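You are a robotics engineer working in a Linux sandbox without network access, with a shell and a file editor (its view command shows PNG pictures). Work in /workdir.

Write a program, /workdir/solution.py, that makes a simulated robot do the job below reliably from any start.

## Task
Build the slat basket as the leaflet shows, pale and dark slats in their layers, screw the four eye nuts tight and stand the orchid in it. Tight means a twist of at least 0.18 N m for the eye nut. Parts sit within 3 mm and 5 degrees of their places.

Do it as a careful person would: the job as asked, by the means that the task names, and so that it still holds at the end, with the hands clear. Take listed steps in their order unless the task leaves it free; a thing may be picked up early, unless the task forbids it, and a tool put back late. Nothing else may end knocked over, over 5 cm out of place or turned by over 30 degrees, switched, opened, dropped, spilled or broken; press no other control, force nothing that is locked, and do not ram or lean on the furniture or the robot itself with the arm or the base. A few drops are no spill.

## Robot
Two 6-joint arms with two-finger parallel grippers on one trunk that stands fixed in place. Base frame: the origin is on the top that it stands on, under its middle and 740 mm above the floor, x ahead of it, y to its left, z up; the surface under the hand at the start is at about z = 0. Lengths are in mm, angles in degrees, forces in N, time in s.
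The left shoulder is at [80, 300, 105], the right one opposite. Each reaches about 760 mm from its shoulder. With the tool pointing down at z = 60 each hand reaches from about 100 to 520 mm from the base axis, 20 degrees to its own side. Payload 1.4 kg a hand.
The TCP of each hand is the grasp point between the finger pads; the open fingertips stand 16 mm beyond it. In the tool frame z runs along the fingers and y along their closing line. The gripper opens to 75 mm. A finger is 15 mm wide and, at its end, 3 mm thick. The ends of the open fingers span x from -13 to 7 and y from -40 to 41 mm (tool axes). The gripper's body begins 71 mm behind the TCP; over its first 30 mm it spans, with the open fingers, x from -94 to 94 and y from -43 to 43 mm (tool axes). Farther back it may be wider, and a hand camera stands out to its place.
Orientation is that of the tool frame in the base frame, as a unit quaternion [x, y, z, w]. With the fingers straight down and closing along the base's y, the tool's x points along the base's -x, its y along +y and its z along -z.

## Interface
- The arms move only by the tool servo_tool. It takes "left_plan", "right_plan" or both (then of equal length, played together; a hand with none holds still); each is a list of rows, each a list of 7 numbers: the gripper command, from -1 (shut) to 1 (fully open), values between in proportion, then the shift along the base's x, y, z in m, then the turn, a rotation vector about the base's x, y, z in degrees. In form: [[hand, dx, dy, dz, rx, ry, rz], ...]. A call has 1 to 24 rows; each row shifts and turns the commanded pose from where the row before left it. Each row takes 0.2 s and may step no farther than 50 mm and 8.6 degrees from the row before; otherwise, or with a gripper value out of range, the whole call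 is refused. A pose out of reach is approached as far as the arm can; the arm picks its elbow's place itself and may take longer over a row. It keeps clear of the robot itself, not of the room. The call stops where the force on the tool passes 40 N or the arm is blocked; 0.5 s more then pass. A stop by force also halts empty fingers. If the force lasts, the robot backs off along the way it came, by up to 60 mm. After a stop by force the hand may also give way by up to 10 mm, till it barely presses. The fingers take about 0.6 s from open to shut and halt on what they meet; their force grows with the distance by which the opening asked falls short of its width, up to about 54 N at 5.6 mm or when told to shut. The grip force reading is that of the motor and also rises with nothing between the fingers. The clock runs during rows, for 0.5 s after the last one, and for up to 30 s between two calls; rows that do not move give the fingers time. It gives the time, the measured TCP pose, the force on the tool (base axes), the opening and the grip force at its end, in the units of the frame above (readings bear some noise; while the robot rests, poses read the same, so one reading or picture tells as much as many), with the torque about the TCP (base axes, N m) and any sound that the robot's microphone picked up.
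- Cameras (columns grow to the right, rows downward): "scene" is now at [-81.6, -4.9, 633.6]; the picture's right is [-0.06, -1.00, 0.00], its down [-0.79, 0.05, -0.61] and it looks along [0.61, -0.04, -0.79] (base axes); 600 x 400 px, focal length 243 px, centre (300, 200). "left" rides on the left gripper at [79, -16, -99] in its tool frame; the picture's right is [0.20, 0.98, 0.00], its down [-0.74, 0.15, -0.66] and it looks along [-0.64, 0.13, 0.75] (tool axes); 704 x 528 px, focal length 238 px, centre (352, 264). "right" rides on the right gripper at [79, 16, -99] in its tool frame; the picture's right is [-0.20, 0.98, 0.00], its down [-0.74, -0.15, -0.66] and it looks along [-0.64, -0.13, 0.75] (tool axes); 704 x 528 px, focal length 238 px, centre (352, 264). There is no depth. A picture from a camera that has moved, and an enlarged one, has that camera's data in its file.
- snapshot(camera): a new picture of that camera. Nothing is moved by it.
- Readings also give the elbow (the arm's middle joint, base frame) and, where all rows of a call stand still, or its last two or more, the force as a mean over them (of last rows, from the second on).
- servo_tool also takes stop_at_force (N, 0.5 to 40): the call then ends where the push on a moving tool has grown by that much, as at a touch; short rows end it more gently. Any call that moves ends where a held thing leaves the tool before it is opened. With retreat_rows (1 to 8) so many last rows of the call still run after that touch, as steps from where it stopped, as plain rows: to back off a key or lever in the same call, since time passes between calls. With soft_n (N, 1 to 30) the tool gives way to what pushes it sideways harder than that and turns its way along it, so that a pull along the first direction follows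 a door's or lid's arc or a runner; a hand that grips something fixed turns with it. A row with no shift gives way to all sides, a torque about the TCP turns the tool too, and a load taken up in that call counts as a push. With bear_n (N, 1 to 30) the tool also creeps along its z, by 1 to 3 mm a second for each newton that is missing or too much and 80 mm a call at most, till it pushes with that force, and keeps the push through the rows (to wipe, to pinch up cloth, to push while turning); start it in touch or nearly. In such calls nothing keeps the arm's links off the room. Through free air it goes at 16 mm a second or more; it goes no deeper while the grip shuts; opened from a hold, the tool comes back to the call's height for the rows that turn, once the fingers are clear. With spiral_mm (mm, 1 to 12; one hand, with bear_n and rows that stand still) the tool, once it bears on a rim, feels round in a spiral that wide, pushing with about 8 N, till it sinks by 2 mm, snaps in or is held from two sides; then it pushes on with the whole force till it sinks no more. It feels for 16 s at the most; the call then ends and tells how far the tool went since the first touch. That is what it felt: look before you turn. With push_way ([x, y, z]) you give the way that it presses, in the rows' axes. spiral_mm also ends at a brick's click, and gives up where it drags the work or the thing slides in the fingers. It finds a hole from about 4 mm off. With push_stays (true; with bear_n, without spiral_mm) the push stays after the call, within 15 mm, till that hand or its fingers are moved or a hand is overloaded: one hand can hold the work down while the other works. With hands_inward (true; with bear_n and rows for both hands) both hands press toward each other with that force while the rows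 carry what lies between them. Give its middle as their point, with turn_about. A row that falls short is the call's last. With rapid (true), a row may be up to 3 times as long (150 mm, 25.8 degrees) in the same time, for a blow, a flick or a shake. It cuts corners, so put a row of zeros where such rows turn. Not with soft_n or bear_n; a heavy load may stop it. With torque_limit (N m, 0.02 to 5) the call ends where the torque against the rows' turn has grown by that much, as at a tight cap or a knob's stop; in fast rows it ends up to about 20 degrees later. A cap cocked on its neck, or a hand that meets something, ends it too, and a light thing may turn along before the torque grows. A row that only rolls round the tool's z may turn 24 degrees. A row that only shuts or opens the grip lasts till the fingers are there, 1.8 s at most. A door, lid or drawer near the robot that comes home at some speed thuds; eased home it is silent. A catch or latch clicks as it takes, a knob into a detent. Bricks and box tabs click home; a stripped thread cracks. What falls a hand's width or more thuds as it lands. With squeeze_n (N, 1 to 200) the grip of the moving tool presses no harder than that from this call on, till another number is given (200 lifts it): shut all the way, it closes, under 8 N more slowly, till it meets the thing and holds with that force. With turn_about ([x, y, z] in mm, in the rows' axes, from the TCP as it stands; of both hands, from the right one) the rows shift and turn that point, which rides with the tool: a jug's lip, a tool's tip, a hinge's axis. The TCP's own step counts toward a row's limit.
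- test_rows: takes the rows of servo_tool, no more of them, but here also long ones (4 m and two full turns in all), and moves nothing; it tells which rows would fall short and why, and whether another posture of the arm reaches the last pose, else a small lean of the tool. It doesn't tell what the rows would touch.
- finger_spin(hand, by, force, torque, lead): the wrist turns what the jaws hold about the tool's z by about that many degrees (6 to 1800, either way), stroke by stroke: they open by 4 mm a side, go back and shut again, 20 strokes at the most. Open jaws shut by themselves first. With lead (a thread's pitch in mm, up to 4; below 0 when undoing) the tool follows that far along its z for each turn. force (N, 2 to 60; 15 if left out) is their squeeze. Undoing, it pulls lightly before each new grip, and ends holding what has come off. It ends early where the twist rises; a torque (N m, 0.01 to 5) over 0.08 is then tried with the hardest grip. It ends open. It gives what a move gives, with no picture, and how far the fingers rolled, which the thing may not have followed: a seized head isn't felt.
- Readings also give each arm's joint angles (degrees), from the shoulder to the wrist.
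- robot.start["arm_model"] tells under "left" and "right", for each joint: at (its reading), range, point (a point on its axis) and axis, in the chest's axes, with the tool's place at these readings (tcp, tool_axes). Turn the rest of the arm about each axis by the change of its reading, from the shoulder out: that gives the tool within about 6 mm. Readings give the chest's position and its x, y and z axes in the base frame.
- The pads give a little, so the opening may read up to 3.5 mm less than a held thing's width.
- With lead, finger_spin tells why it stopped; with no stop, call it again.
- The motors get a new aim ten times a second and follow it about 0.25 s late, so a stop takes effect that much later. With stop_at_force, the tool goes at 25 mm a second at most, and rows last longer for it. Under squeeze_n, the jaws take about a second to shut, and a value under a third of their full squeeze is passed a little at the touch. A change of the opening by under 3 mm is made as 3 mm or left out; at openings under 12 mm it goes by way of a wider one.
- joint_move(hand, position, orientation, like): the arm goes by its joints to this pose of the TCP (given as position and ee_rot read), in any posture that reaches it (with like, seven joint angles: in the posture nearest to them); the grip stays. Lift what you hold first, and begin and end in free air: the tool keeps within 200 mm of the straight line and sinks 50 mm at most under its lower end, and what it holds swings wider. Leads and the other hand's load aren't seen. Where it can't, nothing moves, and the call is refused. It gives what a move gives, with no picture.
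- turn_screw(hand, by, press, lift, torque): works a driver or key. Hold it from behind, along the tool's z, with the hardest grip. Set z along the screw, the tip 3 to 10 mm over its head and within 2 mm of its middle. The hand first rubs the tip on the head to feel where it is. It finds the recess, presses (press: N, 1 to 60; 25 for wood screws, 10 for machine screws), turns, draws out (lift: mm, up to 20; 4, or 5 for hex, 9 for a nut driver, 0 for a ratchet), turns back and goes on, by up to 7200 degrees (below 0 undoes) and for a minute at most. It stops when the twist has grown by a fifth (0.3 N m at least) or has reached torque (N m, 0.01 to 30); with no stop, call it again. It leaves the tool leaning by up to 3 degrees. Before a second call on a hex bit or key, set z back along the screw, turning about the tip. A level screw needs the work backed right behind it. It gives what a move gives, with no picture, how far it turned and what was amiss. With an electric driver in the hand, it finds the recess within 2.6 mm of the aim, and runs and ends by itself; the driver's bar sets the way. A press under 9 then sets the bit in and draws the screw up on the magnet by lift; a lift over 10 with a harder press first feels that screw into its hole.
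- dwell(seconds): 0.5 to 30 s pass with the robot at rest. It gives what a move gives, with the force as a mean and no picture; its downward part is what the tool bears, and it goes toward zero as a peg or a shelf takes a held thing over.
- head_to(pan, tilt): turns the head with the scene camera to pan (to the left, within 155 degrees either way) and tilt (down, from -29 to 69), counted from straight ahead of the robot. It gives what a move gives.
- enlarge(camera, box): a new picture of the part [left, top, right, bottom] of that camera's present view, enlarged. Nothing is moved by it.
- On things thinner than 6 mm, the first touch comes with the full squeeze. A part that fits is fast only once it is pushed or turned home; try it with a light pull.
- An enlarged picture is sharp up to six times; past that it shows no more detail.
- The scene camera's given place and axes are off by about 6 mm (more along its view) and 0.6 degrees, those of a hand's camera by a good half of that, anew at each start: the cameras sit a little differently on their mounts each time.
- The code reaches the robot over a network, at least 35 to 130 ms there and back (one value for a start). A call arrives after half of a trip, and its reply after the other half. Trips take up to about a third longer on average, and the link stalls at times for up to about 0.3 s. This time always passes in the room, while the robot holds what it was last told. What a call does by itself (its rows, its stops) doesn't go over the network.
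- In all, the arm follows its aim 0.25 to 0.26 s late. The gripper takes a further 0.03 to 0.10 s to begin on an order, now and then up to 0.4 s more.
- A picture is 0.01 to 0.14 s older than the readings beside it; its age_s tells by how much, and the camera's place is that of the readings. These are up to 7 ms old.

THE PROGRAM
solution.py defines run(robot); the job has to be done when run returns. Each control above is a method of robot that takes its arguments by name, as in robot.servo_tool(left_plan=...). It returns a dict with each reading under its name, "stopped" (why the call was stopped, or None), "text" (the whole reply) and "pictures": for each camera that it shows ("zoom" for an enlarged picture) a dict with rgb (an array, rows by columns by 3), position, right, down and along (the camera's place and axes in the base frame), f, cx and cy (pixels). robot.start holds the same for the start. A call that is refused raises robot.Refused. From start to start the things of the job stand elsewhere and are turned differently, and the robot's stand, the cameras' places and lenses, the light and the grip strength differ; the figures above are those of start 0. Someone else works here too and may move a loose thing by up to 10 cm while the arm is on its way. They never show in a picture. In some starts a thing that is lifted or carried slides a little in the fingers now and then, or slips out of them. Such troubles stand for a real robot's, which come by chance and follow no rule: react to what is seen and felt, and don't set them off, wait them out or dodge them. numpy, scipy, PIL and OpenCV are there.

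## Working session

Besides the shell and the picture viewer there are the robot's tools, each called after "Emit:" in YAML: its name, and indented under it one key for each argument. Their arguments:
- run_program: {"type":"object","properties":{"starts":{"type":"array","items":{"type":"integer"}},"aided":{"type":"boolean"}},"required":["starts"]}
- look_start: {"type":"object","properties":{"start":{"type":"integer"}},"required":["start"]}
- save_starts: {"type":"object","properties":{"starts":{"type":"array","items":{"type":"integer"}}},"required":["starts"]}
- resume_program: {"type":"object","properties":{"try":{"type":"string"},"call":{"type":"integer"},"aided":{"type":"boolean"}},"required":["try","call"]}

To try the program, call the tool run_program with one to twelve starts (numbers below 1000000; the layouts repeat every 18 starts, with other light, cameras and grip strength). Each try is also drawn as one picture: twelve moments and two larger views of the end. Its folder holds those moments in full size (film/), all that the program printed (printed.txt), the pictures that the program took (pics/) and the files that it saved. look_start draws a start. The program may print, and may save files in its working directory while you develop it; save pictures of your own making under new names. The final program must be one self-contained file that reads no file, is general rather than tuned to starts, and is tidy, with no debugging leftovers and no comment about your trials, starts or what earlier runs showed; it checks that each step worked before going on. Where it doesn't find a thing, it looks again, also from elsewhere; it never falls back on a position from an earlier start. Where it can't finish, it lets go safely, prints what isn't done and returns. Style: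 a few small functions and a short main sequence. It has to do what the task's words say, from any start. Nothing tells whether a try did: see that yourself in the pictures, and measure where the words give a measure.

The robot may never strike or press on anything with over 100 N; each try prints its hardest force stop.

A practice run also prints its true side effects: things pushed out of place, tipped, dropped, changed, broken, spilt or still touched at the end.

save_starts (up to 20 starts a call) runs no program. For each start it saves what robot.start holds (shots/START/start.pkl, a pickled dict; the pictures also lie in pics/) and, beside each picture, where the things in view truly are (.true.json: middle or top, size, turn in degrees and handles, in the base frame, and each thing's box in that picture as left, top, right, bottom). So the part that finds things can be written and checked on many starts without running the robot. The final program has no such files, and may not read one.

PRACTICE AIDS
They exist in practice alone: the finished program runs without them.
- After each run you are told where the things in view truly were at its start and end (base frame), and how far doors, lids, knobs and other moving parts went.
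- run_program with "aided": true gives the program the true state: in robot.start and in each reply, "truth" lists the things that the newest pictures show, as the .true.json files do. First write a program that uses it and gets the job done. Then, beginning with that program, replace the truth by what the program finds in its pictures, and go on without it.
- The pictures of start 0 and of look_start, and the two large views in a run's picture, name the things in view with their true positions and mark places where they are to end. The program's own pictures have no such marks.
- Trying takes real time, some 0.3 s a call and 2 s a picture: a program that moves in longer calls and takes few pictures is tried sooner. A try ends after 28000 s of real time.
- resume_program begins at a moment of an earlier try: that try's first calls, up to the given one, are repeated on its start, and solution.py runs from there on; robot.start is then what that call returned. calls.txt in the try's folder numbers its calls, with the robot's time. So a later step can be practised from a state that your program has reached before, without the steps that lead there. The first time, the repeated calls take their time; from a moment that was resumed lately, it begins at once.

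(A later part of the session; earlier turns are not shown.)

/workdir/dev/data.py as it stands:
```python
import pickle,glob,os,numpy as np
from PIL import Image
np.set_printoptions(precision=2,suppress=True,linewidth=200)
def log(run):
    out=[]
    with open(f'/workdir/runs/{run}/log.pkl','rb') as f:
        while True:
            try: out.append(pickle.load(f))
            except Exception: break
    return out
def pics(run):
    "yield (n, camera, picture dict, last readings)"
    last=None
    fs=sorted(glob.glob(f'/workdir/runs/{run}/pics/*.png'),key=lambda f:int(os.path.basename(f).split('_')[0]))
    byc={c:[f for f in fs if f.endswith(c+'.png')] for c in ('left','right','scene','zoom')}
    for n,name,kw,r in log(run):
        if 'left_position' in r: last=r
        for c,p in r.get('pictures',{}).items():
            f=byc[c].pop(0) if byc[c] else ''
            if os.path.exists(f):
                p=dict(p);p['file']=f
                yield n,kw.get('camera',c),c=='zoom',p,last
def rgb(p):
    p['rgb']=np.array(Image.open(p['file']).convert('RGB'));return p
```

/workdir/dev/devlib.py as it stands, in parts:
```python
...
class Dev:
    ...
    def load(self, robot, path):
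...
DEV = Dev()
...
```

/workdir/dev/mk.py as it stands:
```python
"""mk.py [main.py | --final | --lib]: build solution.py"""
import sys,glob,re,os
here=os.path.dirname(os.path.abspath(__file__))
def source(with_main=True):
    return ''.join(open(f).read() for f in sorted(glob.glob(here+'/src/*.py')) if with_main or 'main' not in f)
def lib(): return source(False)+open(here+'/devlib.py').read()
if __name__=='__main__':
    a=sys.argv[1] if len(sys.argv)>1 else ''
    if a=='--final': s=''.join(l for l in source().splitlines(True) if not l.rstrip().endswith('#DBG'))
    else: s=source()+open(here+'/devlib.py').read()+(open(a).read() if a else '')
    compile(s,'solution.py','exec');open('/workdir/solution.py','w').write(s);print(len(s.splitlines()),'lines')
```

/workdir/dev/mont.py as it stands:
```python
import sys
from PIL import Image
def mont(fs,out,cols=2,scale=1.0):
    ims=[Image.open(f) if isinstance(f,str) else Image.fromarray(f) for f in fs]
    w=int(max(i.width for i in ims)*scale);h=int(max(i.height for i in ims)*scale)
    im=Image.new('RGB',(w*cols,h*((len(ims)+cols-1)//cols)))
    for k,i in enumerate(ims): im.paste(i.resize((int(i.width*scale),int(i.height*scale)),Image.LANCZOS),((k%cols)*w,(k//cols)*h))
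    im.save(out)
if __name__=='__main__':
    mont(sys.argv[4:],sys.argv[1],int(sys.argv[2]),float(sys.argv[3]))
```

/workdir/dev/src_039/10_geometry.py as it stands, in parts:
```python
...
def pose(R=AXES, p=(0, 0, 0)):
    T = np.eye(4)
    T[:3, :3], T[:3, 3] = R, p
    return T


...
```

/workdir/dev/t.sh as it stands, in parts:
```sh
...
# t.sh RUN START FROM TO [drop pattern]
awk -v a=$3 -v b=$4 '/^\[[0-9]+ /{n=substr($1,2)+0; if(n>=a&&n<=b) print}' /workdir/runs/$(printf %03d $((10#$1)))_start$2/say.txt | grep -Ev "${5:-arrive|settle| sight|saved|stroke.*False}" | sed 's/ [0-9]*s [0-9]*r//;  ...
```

Emit:
run_program:
  starts: [110,116,119,125,108,121,112,123,115,124,113,117]

```text
start 110: the program ran to its end; ended at 2792 s after 1305 calls; force stops 0; side effects: none; picture: runs/039_start110/film.png
truly, at the start (base frame, mm): pale slat middle [311.0, -17.0, 7.0], turned 0.0 degrees; pale slat middle [282.0, 68.0, 7.0], turned 2.0 degrees; pale slat middle [307.0, 105.0, 7.0], turned 0.0 degrees; pale slat middle [307.0, 359.0, 7.0], turned 40.0 degrees; dark slat middle [266.0, -298.0, 7.0], turned -9.0 degrees; dark slat middle [310.0, -368.0, 7.0], turned 3.0 degrees; dark slat middle [348.0, -418.0, 7.0], turned 3.0 degrees; dark slat middle [343.0, -468.0, 7.0], turned 1.0 degrees; pale slat middle [267.0, 193.0, 7.0], turned -13.0 degrees; pale slat middle [239.0, 261.0, 7.0], turned -3.0 degrees; pale slat middle [421.0, 97.0, 7.0], turned -92.0 degrees; pale slat middle [473.0, 99.0, 7.0], turned -98.0 degrees; dark slat middle [295.0, -511.0, 7.0], turned -3.0 degrees; dark slat middle [594.0, -549.0, 7.0], turned 93.0 degrees; basket orchid middle [492.0, -514.0, 72.0], turned -10.0 degrees; eye nut middle [247.0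, -139.0, 7.0], turned -81.0 degrees
truly, at the end (base frame, mm): pale slat middle [377.0, -218.0, 30.0], turned -1.0 degrees; pale slat middle [380.0, -94.0, 30.0], turned -1.0 degrees; pale slat middle [440.0, -157.0, 44.0], turned -92.0 degrees; pale slat middle [380.0, -94.0, 86.0], turned -1.0 degrees; dark slat middle [378.0, -218.0, 58.0], turned -1.0 degrees; dark slat middle [380.0, -93.0, 58.0], turned -1.0 degrees; dark slat middle [317.0, -155.0, 72.0], turned 89.0 degrees; dark slat middle [378.0, -216.0, 114.0], turned -1.0 degrees; pale slat middle [317.0, -153.0, 44.0], turned -91.0 degrees; pale slat middle [317.0, -153.0, 100.0], turned -91.0 degrees; pale slat middle [439.0, -156.0, 100.0], turned -91.0 degrees; pale slat middle [378.0, -217.0, 86.0], turned 179.0 degrees; dark slat middle [440.0, -157.0, 72.0], turned 89.0 degrees; dark slat middle [379.0, -94.0, 114.0], turned 179.0 degrees; basket orchid middle [379.0, -152.0, 108.0], turned 91.0 degrees; eye nut middle [317.0, -92.0, 140.0], turned -160.0 degrees
Trouble: no eye nut was found

start 116: the program ran to its end; ended at 2394 s after 1153 calls; force stops 0; side effects: none; picture: runs/039_start116/film.png
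truly, at the start (base frame, mm): pale slat middle [202.0, -106.0, 7.0], turned 92.0 degrees; pale slat middle [333.0, 34.0, 7.0], turned 0.0 degrees; pale slat middle [331.0, 116.0, 7.0], turned -148.0 degrees; pale slat middle [319.0, 212.0, 7.0], turned -175.0 degrees; dark slat middle [270.0, -317.0, 7.0], turned 6.0 degrees; dark slat middle [316.0, -253.0, 7.0], turned -3.0 degrees; dark slat middle [411.0, -573.0, 7.0], turned -53.0 degrees; pale slat middle [328.0, 286.0, 7.0], turned -2.0 degrees; pale slat middle [420.0, 427.0, 7.0], turned 111.0 degrees; pale slat middle [446.0, 143.0, 7.0], turned -89.0 degrees; pale slat middle [491.0, 159.0, 7.0], turned -98.0 degrees; dark slat middle [253.0, -406.0, 7.0], turned -1.0 degrees; dark slat middle [447.0, -319.0, 7.0], turned -104.0 degrees; basket orchid middle [215.0, -581.0, 72.0], turned -156.0 degrees; eye nut middle [514.0, -96.0, 7.0], turned 178.0 degrees; stock orchid middle [672.0, 277.0, 118.0], turned 25.0 degrees
truly, at the end (base frame, mm): pale slat middle [378.0, -167.0, 30.0], turned -1.0 degrees; pale slat middle [380.0, -43.0, 30.0], turned -1.0 degrees; pale slat middle [441.0, -106.0, 44.0], turned -91.0 degrees; pale slat middle [316.0, -103.0, 44.0], turned 90.0 degrees; dark slat middle [379.0, -44.0, 114.0], turned 179.0 degrees; dark slat middle [378.0, -168.0, 114.0], turned -1.0 degrees; dark slat middle [380.0, -43.0, 58.0], turned -1.0 degrees; dark slat middle [316.0, -105.0, 72.0], turned 89.0 degrees; pale slat middle [317.0, -104.0, 100.0], turned -90.0 degrees; pale slat middle [440.0, -106.0, 100.0], turned 89.0 degrees; pale slat middle [378.0, -168.0, 86.0], turned 179.0 degrees; pale slat middle [380.0, -43.0, 86.0], turned -1.0 degrees; dark slat middle [378.0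, -168.0, 58.0], turned -1.0 degrees; dark slat middle [441.0, -107.0, 72.0], turned -91.0 degrees; basket orchid middle [379.0, -107.0, 108.0], turned -89.0 degrees; eye nut middle [317.0, -42.0, 140.0], turned 26.0 degrees

start 119: the program ran to its end; ended at 2375 s after 1127 calls; force stops 0; side effects: none; picture: runs/039_start119/film.png
truly, at the start (base frame, mm): pale slat middle [315.0, 57.0, 7.0], turned -8.0 degrees; pale slat middle [339.0, 102.0, 7.0], turned 0.0 degrees; pale slat middle [312.0, 159.0, 7.0], turned 1.0 degrees; pale slat middle [245.0, 204.0, 7.0], turned -5.0 degrees; dark slat middle [171.0, -156.0, 7.0], turned 28.0 degrees; dark slat middle [318.0, -287.0, 7.0], turned 12.0 degrees; dark slat middle [382.0, -360.0, 7.0], turned -180.0 degrees; dark slat middle [297.0, -433.0, 7.0], turned 9.0 degrees; pale slat middle [451.0, 333.0, 7.0], turned -84.0 degrees; pale slat middle [281.0, 399.0, 7.0], turned -94.0 degrees; pale slat middle [449.0, 101.0, 7.0], turned -87.0 degrees; pale slat middle [517.0, 134.0, 7.0], turned -90.0 degrees; dark slat middle [258.0, -541.0, 7.0], turned 171.0 degrees; dark slat middle [505.0, -538.0, 7.0], turned 174.0 degrees; basket orchid middle [461.0, -460.0, 72.0], turned -80.0 degrees; eye nut middle [503.0, -31.0, 7.0], turned -21.0 degrees
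truly, at the end (base frame, mm): pale slat middle [376.0, -168.0, 30.0], turned -1.0 degrees; pale slat middle [380.0, -43.0, 30.0], turned -1.0 degrees; pale slat middle [377.0, -168.0, 86.0], turned -1.0 degrees; pale slat middle [316.0, -103.0, 44.0], turned -91.0 degrees; dark slat middle [377.0, -167.0, 114.0], turned -1.0 degrees; dark slat middle [377.0, -168.0, 58.0], turned -1.0 degrees; dark slat middle [317.0, -105.0, 72.0], turned -91.0 degrees; dark slat middle [380.0, -44.0, 58.0], turned -1.0 degrees; pale slat middle [317.0, -104.0, 100.0], turned -91.0 degrees; pale slat middle [380.0, -42.0, 86.0], turned 179.0 degrees; pale slat middle [440.0, -105.0, 44.0], turned -91.0 degrees; pale slat middle [440.0, -106.0, 100.0], turned -91.0 degrees; dark slat middle [440.0, -106.0, 72.0], turned -91.0 degrees; dark slat middle [380.0, -44.0, 114.0], turned 179.0 degrees; basket orchid middle [378.0, -102.0, 108.0], turned 89.0 degrees; eye nut middle [317.0, -42.0, 140.0], turned -151.0 degrees

start 125: the program ran to its end; ended at 2778 s after 1304 calls; force stops 0; side effects: none; picture: runs/039_start125/film.png
truly, at the start (base frame, mm): pale slat middle [502.0, 277.0, 7.0], turned 74.0 degrees; pale slat middle [178.0, 9.0, 7.0], turned -104.0 degrees; pale slat middle [296.0, 93.0, 7.0], turned -55.0 degrees; pale slat middle [242.0, 396.0, 7.0], turned 21.0 degrees; dark slat middle [275.0, -234.0, 7.0], turned -2.0 degrees; dark slat middle [315.0, -303.0, 7.0], turned -15.0 degrees; dark slat middle [264.0, -368.0, 7.0], turned 6.0 degrees; dark slat middle [301.0, -433.0, 7.0], turned -1.0 degrees; pale slat middle [205.0, 205.0, 7.0], turned -10.0 degrees; pale slat middle [340.0, 326.0, 7.0], turned 4.0 degrees;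 pale slat middle [396.0, 173.0, 7.0], turned -82.0 degrees; pale slat middle [505.0, -1.0, 7.0], turned 102.0 degrees; dark slat middle [217.0, -558.0, 7.0], turned 99.0 degrees; dark slat middle [428.0, -340.0, 7.0], turned -90.0 degrees; basket orchid middle [535.0, -407.0, 72.0], turned -17.0 degrees; eye nut middle [642.0, -406.0, 7.0], turned -126.0 degrees
truly, at the end (base frame, mm): pale slat middle [380.0, -42.0, 86.0], turned -1.0 degrees; pale slat middle [377.0, -168.0, 30.0], turned 179.0 degrees; pale slat middle [379.0, -44.0, 30.0], turned 179.0 degrees; pale slat middle [441.0, -106.0, 100.0], turned -91.0 degrees; dark slat middle [378.0, -43.0, 114.0], turned -1.0 degrees; dark slat middle [380.0, -43.0, 58.0], turned -1.0 degrees; dark slat middle [378.0, -167.0, 58.0], turned -1.0 degrees; dark slat middle [440.0, -105.0, 72.0], turned 89.0 degrees; pale slat middle [316.0, -105.0, 100.0], turned -91.0 degrees; pale slat middle [317.0, -103.0, 44.0], turned -90.0 degrees; pale slat middle [441.0, -106.0, 44.0], turned -91.0 degrees; pale slat middle [378.0, -167.0, 86.0], turned -1.0 degrees; dark slat middle [317.0, -105.0, 72.0], turned -91.0 degrees; dark slat middle [377.0, -167.0, 114.0], turned 179.0 degrees; basket orchid middle [379.0, -103.0, 108.0], turned 89.0 degrees; eye nut middle [441.0, -44.0, 140.0], turned 87.0 degrees
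Trouble: no eye nut can be gripped
Trouble: no eye nut can be gripped

start 108: the program ran to its end; ended at 2282 s after 1122 calls; force stops 0; side effects: none; picture: runs/039_start108/film.png
truly, at the start (base frame, mm): pale slat middle [278.0, 14.0, 7.0], turned 4.0 degrees; pale slat middle [362.0, 109.0, 7.0], turned -6.0 degrees; pale slat middle [331.0, 155.0, 7.0], turned 2.0 degrees; pale slat middle [302.0, 203.0, 7.0], turned 179.0 degrees; dark slat middle [182.0, -151.0, 7.0], turned -82.0 degrees; dark slat middle [311.0, -293.0, 7.0], turned -9.0 degrees; dark slat middle [298.0, -364.0, 7.0], turned -5.0 degrees; dark slat middle [266.0, -424.0, 7.0], turned -5.0 degrees; pale slat middle [270.0, 254.0, 7.0], turned 10.0 degrees; pale slat middle [363.0, 314.0, 7.0], turned -3.0 degrees; pale slat middle [426.0, 399.0, 7.0], turned 1.0 degrees; pale slat middle [511.0, 158.0, 7.0], turned -101.0 degrees; dark slat middle [262.0, -506.0, 7.0], turned 178.0 degrees; dark slat middle [472.0, -551.0, 7.0], turned 10.0 degrees; basket orchid middle [612.0, -359.0, 72.0], turned -1.0 degrees; eye nut middle [539.0, -442.0, 7.0], turned 162.0 degrees
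truly, at the end (base frame, mm): pale slat middle [440.0, -105.0, 44.0], turned -91.0 degrees; pale slat middle [377.0, -168.0, 86.0], turned -1.0 degrees; pale slat middle [379.0, -43.0, 30.0], turned -1.0 degrees; pale slat middle [316.0, -103.0, 44.0], turned 89.0 degrees; dark slat middle [377.0, -168.0, 58.0], turned 179.0 degrees; dark slat middle [440.0, -107.0, 72.0], turned 89.0 degrees; dark slat middle [317.0, -105.0, 72.0], turned 89.0 degrees; dark slat middle [379.0, -44.0, 58.0], turned -1.0 degrees; pale slat middle [377.0, -168.0, 30.0], turned 179.0 degrees; pale slat middle [380.0, -43.0, 86.0], turned -1.0 degrees; pale slat middle [440.0, -107.0, 100.0], turned -91.0 degrees; pale slat middle [316.0, -104.0, 100.0], turned -91.0 degrees; dark slat middle [377.0, -168.0, 114.0], turned 179.0 degrees; dark slat middle [378.0, -44.0, 114.0], turned -1.0 degrees; basket orchid middle [378.0, -103.0, 108.0], turned 88.0 degrees; eye nut middle [441.0, -44.0, 140.0], turned 93.0 degrees

start 121: the program ran to its end; ended at 2499 s after 1186 calls; force stops 0; side effects: none; picture: runs/039_start121/film.png
truly, at the start (base frame, mm): pale slat middle [505.0, -135.0, 7.0], turned 103.0 degrees; pale slat middle [132.0, -89.0, 7.0], turned 16.0 degrees; pale slat middle [344.0, 56.0, 7.0], turned 19.0 degrees; pale slat middle [375.0, 279.0, 7.0], turned 19.0 degrees; dark slat middle [211.0, -251.0, 7.0], turned -103.0 degrees; dark slat middle [304.0, -397.0, 7.0], turned 58.0 degrees; dark slat middle [240.0, -656.0, 7.0], turned -146.0 degrees; dark slat middle [318.0, -523.0, 7.0], turned -6.0 degrees; pale slat middle [222.0, 155.0, 7.0], turned 16.0 degrees; pale slat middle [457.0, 216.0, 7.0], turned -2.0 degrees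; pale slat middle [466.0, 98.0, 7.0], turned 97.0 degrees; pale slat middle [536.0, 101.0, 7.0], turned -88.0 degrees; dark slat middle [323.0, -565.0, 7.0], turned 0.0 degrees; dark slat middle [514.0, -374.0, 7.0], turned -84.0 degrees; basket orchid middle [610.0, -476.0, 72.0], turned -7.0 degrees; eye nut middle [576.0, -581.0, 7.0], turned -1.0 degrees
truly, at the end (base frame, mm): pale slat middle [317.0, -204.0, 100.0], turned 89.0 degrees; pale slat middle [377.0, -268.0, 30.0], turned -1.0 degrees; pale slat middle [380.0, -143.0, 30.0], turned -1.0 degrees; pale slat middle [380.0, -143.0, 86.0], turned 179.0 degrees; dark slat middle [440.0, -205.0, 72.0], turned -91.0 degrees; dark slat middle [378.0, -268.0, 58.0], turned 179.0 degrees; dark slat middle [378.0, -268.0, 114.0], turned -1.0 degrees; dark slat middle [379.0, -144.0, 58.0], turned -1.0 degrees; pale slat middle [440.0, -207.0, 44.0], turned 89.0 degrees; pale slat middle [377.0, -268.0, 86.0], turned 179.0 degrees; pale slat middle [317.0, -204.0, 44.0], turned 89.0 degrees; pale slat middle [440.0, -207.0, 100.0], turned -91.0 degrees; dark slat middle [316.0, -205.0, 72.0], turned 89.0 degrees; dark slat middle [378.0, -143.0, 114.0], turned -1.0 degrees; basket orchid middle [377.0, -204.0, 108.0], turned 90.0 degrees; eye nut middle [441.0, -144.0, 140.0], turned 81.0 degrees
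Trouble: an eye nut has slid out too far to be turned
Trouble: the right arm was stopped: stopped in row 9 (right hand): the held thing left the tool; the commanded pose is now the measured one

start 112: the program ran to its end; ended at 2908 s after 1339 calls; force stops 0; side effects: none; picture: runs/039_start112/film.png
truly, at the start (base frame, mm): pale slat middle [287.0, -42.0, 7.0], turned 0.0 degrees; pale slat middle [208.0, 16.0, 7.0], turned 5.0 degrees; pale slat middle [444.0, 165.0, 7.0], turned 101.0 degrees; pale slat middle [299.0, 98.0, 7.0], turned -3.0 degrees; dark slat middle [282.0, -328.0, 7.0], turned -9.0 degrees; dark slat middle [271.0, -394.0, 7.0], turned -5.0 degrees; dark slat middle [301.0, -444.0, 7.0], turned 2.0 degrees; dark slat middle [260.0, -506.0, 7.0], turned 1.0 degrees; pale slat middle [323.0, 184.0, 7.0], turned -16.0 degrees; pale slat middle [118.0, 137.0, 7.0], turned -21.0 degrees; pale slat middle [353.0, -87.0, 7.0], turned -1.0 degrees; pale slat middle [508.0, 66.0, 7.0], turned -83.0 degrees; dark slat middle [206.0, -655.0, 7.0], turned -64.0 degrees; dark slat middle [424.0, -494.0, 7.0], turned 100.0 degrees; basket orchid middle [566.0, -604.0, 72.0], turned -79.0 degrees; eye nut middle [406.0, -678.0, 7.0], turned -16.0 degrees
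truly, at the end (base frame, mm): pale slat middle [376.0, -268.0, 30.0], turned -1.0 degrees; pale slat middle [441.0, -206.0, 44.0], turned 89.0 degrees; pale slat middle [317.0, -204.0, 100.0], turned 89.0 degrees; pale slat middle [315.0, -205.0, 44.0], turned 89.0 degrees; dark slat middle [316.0, -205.0, 72.0], turned 89.0 degrees; dark slat middle [376.0, -268.0, 58.0], turned -1.0 degrees; dark slat middle [378.0, -144.0, 58.0], turned -1.0 degrees; dark slat middle [440.0, -207.0, 72.0], turned 89.0 degrees; pale slat middle [378.0, -144.0, 86.0], turned 179.0 degrees; pale slat middle [376.0, -268.0, 86.0], turned 179.0 degrees; pale slat middle [379.0, -143.0, 30.0], turned -1.0 degrees; pale slat middle [440.0, -207.0, 100.0], turned -91.0 degrees; dark slat middle [378.0, -267.0, 114.0], turned -1.0 degrees; dark slat middle [379.0, -144.0, 114.0], turned 179.0 degrees; basket orchid middle [377.0, -201.0, 108.0], turned 90.0 degrees; eye nut middle [317.0, -142.0, 140.0], turned -158.0 degrees
Trouble: the right arm was stopped: stopped in row 9 (right hand): the held thing left the tool; the commanded pose is now the measured one
Trouble: an eye nut has slid out too far to be turned

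start 123: the program ran to its end; ended at 2446 s after 1182 calls; force stops 0; side effects: none; picture: runs/039_start123/film.png
truly, at the start (base frame, mm): pale slat middle [273.0, 5.0, 7.0], turned 0.0 degrees; pale slat middle [243.0, 63.0, 7.0], turned -8.0 degrees; pale slat middle [203.0, 136.0, 7.0], turned -174.0 degrees; pale slat middle [144.0, -108.0, 7.0], turned 114.0 degrees; dark slat middle [230.0, -304.0, 7.0], turned 11.0 degrees; dark slat middle [371.0, -636.0, 7.0], turned -97.0 degrees; dark slat middle [287.0, -410.0, 7.0], turned 1.0 degrees; dark slat middle [259.0, -362.0, 7.0], turned 6.0 degrees; pale slat middle [220.0, 211.0, 7.0], turned -11.0 degrees; pale slat middle [240.0, 346.0, 7.0], turned -135.0 degrees; pale slat middle [379.0, 114.0, 7.0], turned -86.0 degrees; pale slat middle [456.0, 167.0, 7.0], turned 104.0 degrees; dark slat middle [140.0, -575.0, 7.0], turned 168.0 degrees; dark slat middle [420.0, -345.0, 7.0], turned -88.0 degrees; basket orchid middle [475.0, -532.0, 72.0], turned -6.0 degrees; eye nut middle [137.0, -472.0, 7.0], turned 45.0 degrees
truly, at the end (base frame, mm): pale slat middle [329.0, -94.0, 30.0], turned -1.0 degrees; pale slat middle [328.0, -218.0, 86.0], turned -1.0 degrees; pale slat middle [266.0, -155.0, 44.0], turned -91.0 degrees; pale slat middle [327.0, -218.0, 30.0], turned -1.0 degrees; dark slat middle [330.0, -94.0, 114.0], turned -1.0 degrees; dark slat middle [328.0, -216.0, 114.0], turned 0.0 degrees; dark slat middle [327.0, -217.0, 58.0], turned -1.0 degrees; dark slat middle [330.0, -94.0, 58.0], turned -1.0 degrees; pale slat middle [267.0, -155.0, 100.0], turned -91.0 degrees; pale slat middle [390.0, -157.0, 100.0], turned 90.0 degrees; pale slat middle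 [389.0, -157.0, 44.0], turned -91.0 degrees; pale slat middle [330.0, -94.0, 86.0], turned 179.0 degrees; dark slat middle [390.0, -156.0, 72.0], turned -91.0 degrees; dark slat middle [267.0, -155.0, 72.0], turned 89.0 degrees; basket orchid middle [328.0, -153.0, 108.0], turned 91.0 degrees; eye nut middle [389.0, -218.0, 140.0], turned -116.0 degrees

start 115: the program ran to its end; ended at 2573 s after 1240 calls; force stops 0; side effects: none; picture: runs/039_start115/film.png
truly, at the start (base frame, mm): pale slat middle [333.0, 337.0, 7.0], turned -161.0 degrees; pale slat middle [303.0, 410.0, 7.0], turned -5.0 degrees; pale slat middle [306.0, 465.0, 7.0], turned -2.0 degrees; pale slat middle [323.0, 505.0, 7.0], turned -1.0 degrees; dark slat middle [264.0, 43.0, 7.0], turned -170.0 degrees; dark slat middle [305.0, -22.0, 7.0], turned 3.0 degrees; dark slat middle [311.0, -67.0, 7.0], turned 1.0 degrees; dark slat middle [320.0, -128.0, 7.0], turned 177.0 degrees; pale slat middle [188.0, 582.0, 7.0], turned -13.0 degrees; pale slat middle [164.0, 695.0, 7.0], turned -16.0 degrees; pale slat middle [492.0, 601.0, 7.0], turned 137.0 degrees; pale slat middle [471.0, 380.0, 7.0], turned -71.0 degrees; dark slat middle [164.0, -139.0, 7.0], turned 74.0 degrees; dark slat middle [443.0, -38.0, 7.0], turned -94.0 degrees; basket orchid middle [353.0, -289.0, 72.0], turned 89.0 degrees; eye nut middle [387.0, -171.0, 7.0], turned 160.0 degrees
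truly, at the end (base frame, mm): pale slat middle [379.0, 258.0, 30.0], turned 179.0 degrees; pale slat middle [376.0, 134.0, 30.0], turned -1.0 degrees; pale slat middle [441.0, 195.0, 44.0], turned -91.0 degrees; pale slat middle [317.0, 197.0, 44.0], turned -91.0 degrees; dark slat middle [378.0, 134.0, 58.0], turned 179.0 degrees; dark slat middle [379.0, 258.0, 58.0], turned -1.0 degrees; dark slat middle [440.0, 195.0, 72.0], turned -91.0 degrees; dark slat middle [377.0, 134.0, 114.0], turned 179.0 degrees; pale slat middle [377.0, 134.0, 86.0], turned -1.0 degrees; pale slat middle [440.0, 195.0, 100.0], turned 89.0 degrees; pale slat middle [317.0, 196.0, 100.0], turned 89.0 degrees; pale slat middle [380.0, 257.0, 86.0], turned -1.0 degrees; dark slat middle [317.0, 197.0, 72.0], turned 89.0 degrees; dark slat middle [380.0, 256.0, 114.0], turned -1.0 degrees; basket orchid middle [378.0, 192.0, 108.0], turned -90.0 degrees; eye nut middle [315.0, 134.0, 140.0], turned 128.0 degrees
Trouble: no eye nut was found

start 124: the program ran to its end; ended at 2103 s after 1059 calls; force stops 0; side effects: none; picture: runs/039_start124/film.png
truly, at the start (base frame, mm): pale slat middle [254.0, 35.0, 7.0], turned 11.0 degrees; pale slat middle [284.0, 102.0, 7.0], turned 10.0 degrees; pale slat middle [273.0, 174.0, 7.0], turned -1.0 degrees; pale slat middle [453.0, 310.0, 7.0], turned -175.0 degrees; dark slat middle [331.0, -283.0, 7.0], turned -159.0 degrees; dark slat middle [178.0, -129.0, 7.0], turned 91.0 degrees; dark slat middle [287.0, -372.0, 7.0], turned -3.0 degrees; dark slat middle [399.0, -446.0, 7.0], turned 0.0 degrees; pale slat middle [266.0, 302.0, 7.0], turned -16.0 degrees; pale slat middle [366.0, 247.0, 7.0], turned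 179.0 degrees; pale slat middle [449.0, 123.0, 7.0], turned -91.0 degrees; pale slat middle [497.0, 69.0, 7.0], turned -87.0 degrees; dark slat middle [312.0, -609.0, 7.0], turned -12.0 degrees; dark slat middle [461.0, -327.0, 7.0], turned -105.0 degrees; basket orchid middle [549.0, -528.0, 72.0], turned -172.0 degrees; eye nut middle [536.0, -381.0, 7.0], turned -35.0 degrees
truly, at the end (base frame, mm): pale slat middle [377.0, -168.0, 30.0], turned -1.0 degrees; pale slat middle [379.0, -43.0, 30.0], turned 0.0 degrees; pale slat middle [440.0, -107.0, 44.0], turned 89.0 degrees; pale slat middle [380.0, -43.0, 86.0], turned 179.0 degrees; dark slat middle [440.0, -107.0, 72.0], turned -91.0 degrees; dark slat middle [377.0, -168.0, 58.0], turned -1.0 degrees; dark slat middle [380.0, -43.0, 58.0], turned -1.0 degrees; dark slat middle [317.0, -105.0, 72.0], turned 89.0 degrees; pale slat middle [317.0, -104.0, 100.0], turned -91.0 degrees; pale slat middle [440.0, -106.0, 100.0], turned 89.0 degrees; pale slat middle [377.0, -168.0, 86.0], turned 179.0 degrees; pale slat middle [316.0, -104.0, 44.0], turned -91.0 degrees; dark slat middle [378.0, -168.0, 114.0], turned -1.0 degrees; dark slat middle [380.0, -44.0, 114.0], turned 179.0 degrees; basket orchid middle [379.0, -108.0, 108.0], turned -89.0 degrees; eye nut middle [439.0, -168.0, 140.0], turned 101.0 degrees

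start 113: the program ran to its end; ended at 2673 s after 1234 calls; force stops 0; side effects: none; picture: runs/039_start113/film.png
truly, at the start (base frame, mm): pale slat middle [171.0, -27.0, 7.0], turned -164.0 degrees; pale slat middle [225.0, 110.0, 7.0], turned 6.0 degrees; pale slat middle [300.0, 164.0, 7.0], turned 1.0 degrees; pale slat middle [323.0, 205.0, 7.0], turned -1.0 degrees; dark slat middle [198.0, -226.0, 7.0], turned 0.0 degrees; dark slat middle [207.0, -304.0, 7.0], turned 13.0 degrees; dark slat middle [328.0, -363.0, 7.0], turned -4.0 degrees; dark slat middle [278.0, -539.0, 7.0], turned -154.0 degrees; pale slat middle [155.0, 230.0, 7.0], turned 102.0 degrees; pale slat middle [420.0, 355.0, 7.0], turned 56.0 degrees; pale slat middle [435.0, 85.0, 7.0], turned 85.0 degrees; pale slat middle [499.0, 170.0, 7.0], turned 96.0 degrees; dark slat middle [234.0, -428.0, 7.0], turned 16.0 degrees; dark slat middle [477.0, -405.0, 7.0], turned 2.0 degrees; basket orchid middle [473.0, -479.0, 72.0], turned -14.0 degrees; eye nut middle [360.0, -416.0, 7.0], turned -9.0 degrees
truly, at the end (base frame, mm): pale slat middle [316.0, -105.0, 44.0], turned -91.0 degrees; pale slat middle [377.0, -168.0, 30.0], turned -1.0 degrees; pale slat middle [440.0, -107.0, 44.0], turned 88.0 degrees; pale slat middle [377.0, -168.0, 86.0], turned 179.0 degrees; dark slat middle [316.0, -105.0, 72.0], turned 89.0 degrees; dark slat middle [376.0, -168.0, 114.0], turned -1.0 degrees; dark slat middle [380.0, -44.0, 58.0], turned -1.0 degrees; dark slat middle [439.0, -107.0, 72.0], turned -91.0 degrees; pale slat middle [440.0, -107.0, 100.0], turned 89.0 degrees; pale slat middle [316.0, -104.0, 100.0], turned -91.0 degrees; pale slat middle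 [380.0, -43.0, 30.0], turned -1.0 degrees; pale slat middle [380.0, -43.0, 86.0], turned 179.0 degrees; dark slat middle [376.0, -168.0, 58.0], turned -1.0 degrees; dark slat middle [378.0, -44.0, 114.0], turned -1.0 degrees; basket orchid middle [378.0, -103.0, 108.0], turned 90.0 degrees; eye nut middle [317.0, -42.0, 140.0], turned -149.0 degrees

start 117: the program ran to its end; ended at 2237 s after 1089 calls; force stops 0; side effects: none; picture: runs/039_start117/film.png
truly, at the start (base frame, mm): pale slat middle [212.0, -118.0, 7.0], turned 105.0 degrees; pale slat middle [289.0, 51.0, 7.0], turned -26.0 degrees; pale slat middle [298.0, 130.0, 7.0], turned 7.0 degrees; pale slat middle [335.0, 193.0, 7.0], turned -5.0 degrees; dark slat middle [239.0, -234.0, 7.0], turned 0.0 degrees; dark slat middle [280.0, -308.0, 7.0], turned 5.0 degrees; dark slat middle [293.0, -360.0, 7.0], turned -3.0 degrees; dark slat middle [284.0, -400.0, 7.0], turned 2.0 degrees; pale slat middle [425.0, 287.0, 7.0], turned -179.0 degrees; pale slat middle [455.0, 408.0, 7.0], turned 167.0 degrees; pale slat middle [444.0, 127.0, 7.0], turned -91.0 degrees; pale slat middle [491.0, 108.0, 7.0], turned -96.0 degrees; dark slat middle [253.0, -443.0, 7.0], turned 3.0 degrees; dark slat middle [427.0, -336.0, 7.0], turned -86.0 degrees; basket orchid middle [273.0, -564.0, 72.0], turned 111.0 degrees; eye nut middle [416.0, -230.0, 7.0], turned -85.0 degrees
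truly, at the end (base frame, mm): pale slat middle [377.0, -168.0, 30.0], turned -1.0 degrees; pale slat middle [380.0, -43.0, 30.0], turned -1.0 degrees; pale slat middle [440.0, -107.0, 44.0], turned 89.0 degrees; pale slat middle [316.0, -103.0, 44.0], turned -91.0 degrees; dark slat middle [377.0, -168.0, 114.0], turned -1.0 degrees; dark slat middle [376.0, -167.0, 58.0], turned -1.0 degrees; dark slat middle [316.0, -105.0, 72.0], turned 89.0 degrees; dark slat middle [440.0, -107.0, 72.0], turned 89.0 degrees; pale slat middle [440.0, -106.0, 100.0], turned 89.0 degrees; pale slat middle [317.0, -104.0, 100.0], turned 89.0 degrees; pale slat middle [377.0, -168.0, 86.0], turned 179.0 degrees; pale slat middle [379.0, -43.0, 86.0], turned -1.0 degrees; dark slat middle [379.0, -44.0, 58.0], turned -1.0 degrees; dark slat middle [380.0, -44.0, 114.0], turned -1.0 degrees; basket orchid middle [378.0, -108.0, 108.0], turned -88.0 degrees; eye nut middle [315.0, -166.0, 140.0], turned 28.0 degrees
```

```bash
cd /workdir/dev; cp -r src src_039; for d in ../runs/039_start*; do echo "$(basename $d) done=$(grep -c DONE $d/say.txt) tight=$(grep ' tight ' $d/say.txt | awk '{printf "%s/%s ",$5,$6}') stands=$(grep ' stands' $d/say.txt | awk '{print $5}') probes=$(grep -c ' probe' $d/say.txt) touches=$(grep -c ' touch' $d/say.txt) stops=$(grep -c '] stop' $d/say.txt) real=$(tail -1 $d/say.txt | awk '{print $3}')"; done; ls ../runs/039_start110 | grep -v state_
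```

```text
039_start108 done=21 tight=2027.19/0.52 2220.16/0.64 1940.24/0.38 1970.99/0.37  stands=0.76 probes=14 touches=8 stops=4 real=2303r]
039_start110 done=21 tight=2034.98/0.63 2223.05/0.55 1941.52/0.5 1984.19/0.4  stands=0.67 probes=14 touches=11 stops=4 real=2696r]
039_start112 done=21 tight=2023.7/0.54 2216.7/0.51 1928.97/0.34 1976.78/0.39  stands=0.62 probes=14 touches=8 stops=6 real=2856r]
039_start113 done=21 tight=2028.65/0.55 2220.62/0.6 1942.77/0.38 1978.51/0.33  stands=0.78 probes=14 touches=9 stops=4 real=2622r]
039_start115 done=21 tight=2045.92/0.8 2215.96/0.47 1943.9/0.39 1972.85/0.49  stands=0.81 probes=19 touches=10 stops=4 real=2520r]
039_start116 done=21 tight=2031.26/0.53 2224.53/0.72 1943.02/0.46 1983.01/0.39  stands=0.77 probes=14 touches=12 stops=4 real=2362r]
039_start117 done=21 tight=2027.19/0.54 2222.64/0.59 1941.55/0.44 1978.92/0.38  stands=0.78 probes=15 touches=8 stops=4 real=2217r]
039_start119 done=21 tight=2025.69/0.54 2222.02/0.54 1937.92/0.32 1978.78/0.55  stands=0.8 probes=14 touches=8 stops=4 real=2330r]
039_start121 done=21 tight=2028.47/0.6 2215.11/0.52 1946.52/0.34 1967.89/0.43  stands=0.62 probes=14 touches=8 stops=5 real=2469r]
039_start123 done=21 tight=2023.11/0.61 2220.81/0.56 2161.42/0.58 1976.13/0.56  stands=0.79 probes=15 touches=9 stops=4 real=2504r]
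039_start124 done=21 tight=2022.68/0.48 2220.83/0.54 1946.67/0.39 1973.25/0.57  stands=0.79 probes=14 touches=9 stops=5 real=2214r]
039_start125 done=21 tight=2024.02/0.74 2336.14/0.37 2061.11/0.53 1975.59/0.49  stands=0.77 probes=16 touches=8 stops=4 real=2750r]
calls.txt
film
film.png
log.pkl
pics
printed.txt
say.txt
solution.py
tips_left.jpg
tips_right.jpg
```

View /workdir/runs/039_start112/film.png

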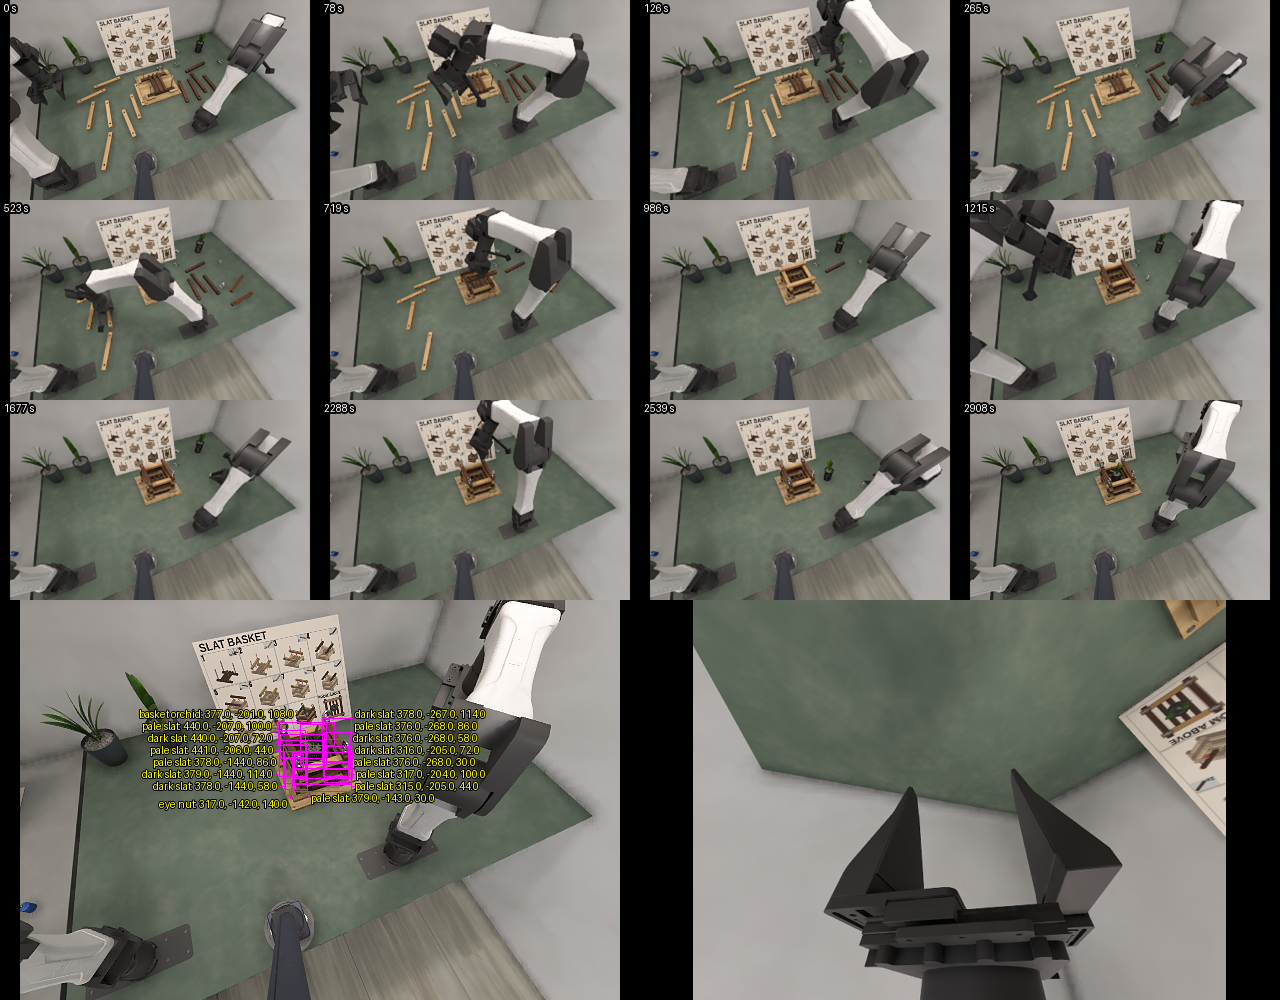

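```bash
cd /workdir/dev; for s in 110 115 112 121; do echo "== $s"; grep -n "TROUBLE\|move eye\|move upright\|move edgewise\|walled\|DONE screw" ../runs/039_start$s/say.txt | sed 's/ [0-9]*s [0-9]*r//; s/ Traceback.*//' | cut -d: -f2- | cut -c1-135; done
```

```text
== 110
[139] walled in eye nut [ 419.75 -276.75] ('right', np.float64(4.229595994366), array([ 207.15, -563.05]), 39.5)
[591] move eye nut right 1.41 [ 206.86 -561.68] [ 128.32 -598.15   25.  ] [0.   3.18] 45.0 27.0 False
[609] move upright right 0.52 [ 128.32 -598.15] [ 326.59 -211.56  153.8 ] [-3.77 11.18] 28.0 5.4 True
[735] DONE screw on eye nut 1
[735] move eye nut right 2.19 [ 254.49 -133.26] [ 299.87 -473.51   25.  ] [0.   1.69] 40.0 27.0 False
[750] move upright right 0.5 [ 299.87 -473.51] [325.62 -87.56 153.8 ] [-3.77 11.18] 28.0 5.4 True
[905] DONE screw on eye nut 2
[905] move eye nut right 2.87 [ 466.53 -344.06] [ 299.87 -473.51    5.3 ] [ 0.03 -2.74] 10.0 27.0 False
[922] move eye nut right 1.23 [ 299.87 -473.51] [ 242.14 -537.63   25.  ] [0.   3.18] 45.0 27.0 False
[937] move upright right 0.89 [ 242.14 -537.63] [ 450.58 -210.59  153.8 ] [-4.97 11.01] 32.0 5.4 True
[1057] DONE screw on eye nut 3
[1057] TROUBLE no eye nut was found
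[1116] move eye nut right 3.8 [ 447.98 -635.13] [ 273.25 -507.59    5.3 ] [ 1.37 -5.02] 25.0 27.0 False
[1134] move eye nut right 1.39 [ 273.25 -507.59] [ 168.96 -583.36   25.  ] [0.   3.18] 45.0 27.0 False
[1152] move upright right 3.99 [ 168.96 -583.36] [449.61 -86.59 153.8 ] [-4.97 11.01] 32.0 5.4 True
[1275] DONE screw on eye nut 4
== 115
[482] move eye nut left 1.16 [ 398.36 -172.9 ] [383.97 372.54  25.  ] [0.   3.18] 45.0 27.0 False
[500] move upright left 0.27 [383.97 372.54] [322.56 130.53 153.8 ] [-2.57 11.26] 24.0 5.4 True
[624] DONE screw on eye nut 1
[624] move eye nut right 2.24 [ 536.4  -106.47] [301.72  37.09   5.3 ] [ 0.   -0.01] 25.0 27.0 False
[641] move eye nut left 0.74 [301.72  37.09] [383.97 372.54  25.  ] [0.   3.18] 45.0 27.0 False
[659] move upright left 0.39 [383.97 372.54] [322.93 254.53 153.8 ] [-2.57 11.26] 24.0 5.4 True
[791] DONE screw on eye nut 2
[791] move eye nut left 2.49 [501.52  46.96] [383.97 372.54   5.3 ] [ 1.37 -0.37] 25.0 27.0 False
[802] move eye nut right 3.19 [ 571.46 -206.04] [263.35   9.21   5.3 ] [-1.98  0.72] 32.0 27.0 False
[815] move eye nut right 3.56 [506.33  46.19] [301.72  37.09   5.3 ] [0.   2.67] 40.0 27.0 False
[835] move eye nut left 0.74 [301.72  37.09] [383.97 372.54  25.  ] [0.   3.18] 45.0 27.0 False
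[850] move upright left 0.26 [383.97 372.54] [446.56 130.17 153.8 ] [-3.77 11.18] 28.0 5.4 True
[972] DONE screw on eye nut 3
[972] move eye nut right 4.19 [ 572.97 -205.38] [263.35   9.21   5.3 ] [-1.98  0.72] 32.0 27.0 False
[976] move eye nut right 5.21 [ 555.46 -199.42] [321.01  14.11   5.3 ] [-3.12  2.9 ] 46.0 27.0 False
[978] TROUBLE no eye nut was found
[1026] move eye nut right 3.99 [ 572.   -210.78] [247.45  34.65   5.3 ] [-2.75 -8.56] 25.0 39.5 False
[1042] move eye nut left 0.71 [247.45  34.65] [383.97 372.54  25.  ] [0.   3.18] 45.0 27.0 False
[1059] move upright left 0.35 [383.97 372.54] [446.93 254.17 153.8 ] [-2.57 11.26] 24.0 5.4 True
[1191] DONE screw on eye nut 4
== 112
[139] walled in pale slat [344.94 -81.79] ('right', np.float64(5.370390407089689), array([ 104.98, -604.84]), 17.2)
[142] walled in dark slat [ 278.41 -323.6 ] ('right', np.float64(5.28679906222307), array([ 104.98, -604.84]), 17.2)
[157] walled in eye nut [ 496.29 -268.21] ('right', np.float64(6.997804529318387), array([ 396.67, -356.9 ]), 39.5)
[180] walled in pale slat [344.94 -81.79] ('right', np.float64(5.4939132804014275), array([ 367.12, -351.69]), 17.2)
[197] walled in eye nut [ 499.   -268.79] ('right', np.float64(4.292010827315588), array([ 226.11, -560.76]), 39.5)
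[537] move eye nut right 0.75 [ 225.48 -559.34] [ 356.66 -393.66   25.  ] [0.   3.18] 45.0 27.0 False
[551] move upright right 0.32 [ 356.66 -393.66] [ 311.19 -263.59  153.8 ] [-2.57 11.26] 24.0 5.4 True
[561] TROUBLE the right arm was stopped: stopped in row 9 (right hand): the held thing left the tool; the commanded pose is now the mea
[563] move upright right 4.28 [ 346.59 -390.71] [ 311.19 -263.59  153.8 ] [-5.85 10.83] 35.0 5.4 True
[575] TROUBLE an eye nut has slid out too far to be turned
[641] move upright right 5.53 [ 345.59 -391.1 ] [ 311.19 -263.59  153.8 ] [-2.57 11.26] 24.0 5.4 True
[773] DONE screw on eye nut 1
[773] move eye nut right 3.13 [ 494.68 -381.76] [ 318.84 -471.21    5.3 ] [-0.03 -2.74] 10.0 27.0 False
[776] move eye nut right 3.54 [ 400.26 -679.89] [ 340.46 -433.76    5.3 ] [ 0.76 -3.97] 18.0 27.0 False
[791] move eye nut right 1.15 [ 340.46 -433.76] [ 292.21 -505.29   25.  ] [0.   3.18] 45.0 27.0 False
[810] move upright right 0.26 [ 292.21 -505.29] [ 310.49 -139.6   153.8 ] [-2.57 11.26] 24.0 5.4 True
[945] DONE screw on eye nut 2
[945] move eye nut right 3.78 [ 495.18 -382.66] [ 356.66 -393.66    5.3 ] [-0.06 -2.51] 10.0 27.0 False
[963] move eye nut right 0.91 [ 356.66 -393.66] [ 318.84 -471.21   25.  ] [0.   3.18] 45.0 27.0 False
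[977] move upright right 0.36 [ 318.84 -471.21] [ 435.19 -262.9   153.8 ] [-2.57 11.26] 24.0 5.4 True
[1101] DONE screw on eye nut 3
[1101] move eye nut right 5.48 [ 609.29 -461.48] [ 340.46 -433.76    5.3 ] [  3.17 -17.01] 46.83 18.0 False
[1105] move eye nut right 7.19 [ 609.29 -461.48] [ 340.46 -433.76    5.3 ] [2.65 1.97] 40.0 27.0 False
[1107] move eye nut right 10.61 [ 613.2  -461.48] [ 356.66 -393.66    5.3 ] [  3.17 -17.01] 46.83 18.0 False
[1116] move eye nut right 13.27 [ 613.2  -461.48] [ 340.46 -433.76    5.3 ] [  5.41 -17.61] 49.25 18.0 False
[1139] move eye nut right 9.09 [ 614.31 -458.55] [ 292.21 -505.29    5.3 ] [3.12 2.9 ] 46.0 27.0 False
[1156] move eye nut right 1.15 [ 292.21 -505.29] [ 226.11 -560.76   25.  ] [0.   3.18] 45.0 27.0 False
[1171] move upright right 0.26 [ 226.11 -560.76] [ 434.49 -138.9   153.8 ] [-3.77 11.18] 28.0 5.4 True
[1294] DONE screw on eye nut 4
== 121
[531] move eye nut right 0.75 [ 443.59 -611.92] [ 370.21 -351.93   25.  ] [0.   3.18] 45.0 27.0 False
[547] move upright right 0.32 [ 370.21 -351.93] [ 312.16 -261.93  153.8 ] [-2.57 11.26] 24.0 5.4 True
[671] DONE screw on eye nut 1
[671] move eye nut right 3.63 [ 509.   -538.58] [ 359.75 -393.89    5.3 ] [-1.51 -8.56] 18.0 39.5 False
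[685] move eye nut right 0.91 [ 359.75 -393.89] [ 321.92 -471.45   25.  ] [0.   3.18] 45.0 27.0 False
[698] move upright right 0.26 [ 321.92 -471.45] [ 310.91 -137.94  153.8 ] [-2.57 11.26] 24.0 5.4 True
[828] DONE screw on eye nut 2
[828] move eye nut right 2.71 [ 629.02 -582.71] [ 359.75 -393.89    5.3 ] [-3.12  2.9 ] 46.0 27.0 False
[844] move eye nut right 0.91 [ 359.75 -393.89] [ 321.92 -471.45   25.  ] [0.   3.18] 45.0 27.0 False
[857] move upright right 0.33 [ 321.92 -471.45] [ 436.16 -260.68  153.8 ] [-2.57 11.26] 24.0 5.4 True
[870] TROUBLE an eye nut has slid out too far to be turned
[876] move upright right 4.12 [ 320.47 -469.6 ] [ 436.16 -260.68  153.8 ] [-5.85 10.83] 35.0 5.4 True
[996] DONE screw on eye nut 3
[996] move eye nut right 4.75 [ 576.1 -577.4] [ 321.92 -471.45    5.3 ] [ 5.31 -8.39] 40.0 39.5 False
[1012] move eye nut right 1.2 [ 321.92 -471.45] [ 331.22 -384.62   25.  ] [0.   3.18] 45.0 27.0 False
[1026] move upright right 0.26 [ 331.22 -384.62] [ 434.9  -136.68  153.8 ] [-3.77 11.18] 28.0 5.4 True
[1144] DONE screw on eye nut 4
[1154] TROUBLE the right arm was stopped: stopped in row 9 (right hand): the held thing left the tool; the commanded pose is now the me
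```

```bash
cd /workdir/dev; cat > /tmp/a.py <<'E'
import sys; sys.path.insert(0,'/workdir/dev')
from off import *
for s in (110,115):
    run=f'039_start{s}'
    for f in sorted(glob.glob(f'/workdir/runs/{run}/state_*.pkl'),key=lambda f:int(f.split('_')[-1][:-4])):
        site=DEV.load(None,f); cur=[(t.pose[:2,3].round().tolist(),round(float(t.score),2)) for t in site.things if 'nut' in t.kind.name]
        if 'last' not in globals() or [c[0] for c in cur]!=last: print(s,f.split('state_')[1],cur)
        last=[c[0] for c in cur]
E
python3 /tmp/a.py | cut -c1-200
```

```text
110 -1_8.pkl []
110 0_139.pkl [([251.0, -136.0], 0.74), ([440.0, -634.0], 0.74), ([420.0, -277.0], 0.71), ([467.0, -341.0], 0.69)]
110 1_177.pkl [([251.0, -133.0], 0.74), ([440.0, -634.0], 0.74), ([467.0, -341.0], 0.69), ([207.0, -563.0], 0.55)]
110 6_294.pkl [([251.0, -133.0], 0.74), ([440.0, -634.0], 0.74), ([467.0, -344.0], 0.69), ([207.0, -563.0], 0.55)]
110 7_338.pkl [([251.0, -133.0], 0.74), ([440.0, -634.0], 0.74), ([467.0, -344.0], 0.69), ([216.0, -558.0], 0.57)]
110 9_415.pkl [([251.0, -135.0], 0.74), ([440.0, -634.0], 0.74), ([467.0, -344.0], 0.69), ([216.0, -558.0], 0.57)]
110 12_503.pkl [([254.0, -133.0], 0.74), ([440.0, -634.0], 0.74), ([467.0, -344.0], 0.69), ([216.0, -558.0], 0.57)]
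110 13_527.pkl [([254.0, -133.0], 0.74), ([438.0, -635.0], 0.74), ([467.0, -344.0], 0.69), ([216.0, -558.0], 0.57)]
110 14_591.pkl [([207.0, -562.0], 0.75), ([254.0, -133.0], 0.74), ([467.0, -344.0], 0.69)]
110 15_735.pkl [([254.0, -133.0], 0.74), ([467.0, -344.0], 0.69)]
110 16_905.pkl [([467.0, -344.0], 0.69)]
110 17_1057.pkl []
115 0_127.pkl [([501.0, 44.0], 0.75), ([536.0, -106.0], 0.75), ([394.0, -169.0], 0.72), ([570.0, -210.0], 0.72)]
115 6_259.pkl [([501.0, 44.0], 0.75), ([536.0, -106.0], 0.75), ([396.0, -172.0], 0.73), ([570.0, -210.0], 0.72)]
115 7_282.pkl [([501.0, 44.0], 0.75), ([536.0, -106.0], 0.75), ([398.0, -173.0], 0.75), ([570.0, -210.0], 0.72)]
115 15_624.pkl [([501.0, 44.0], 0.75), ([536.0, -106.0], 0.75), ([570.0, -210.0], 0.72)]
115 16_791.pkl [([502.0, 47.0], 0.75), ([571.0, -206.0], 0.73)]
115 17_972.pkl [([573.0, -205.0], 0.3)]
115 trouble_978.pkl []
```

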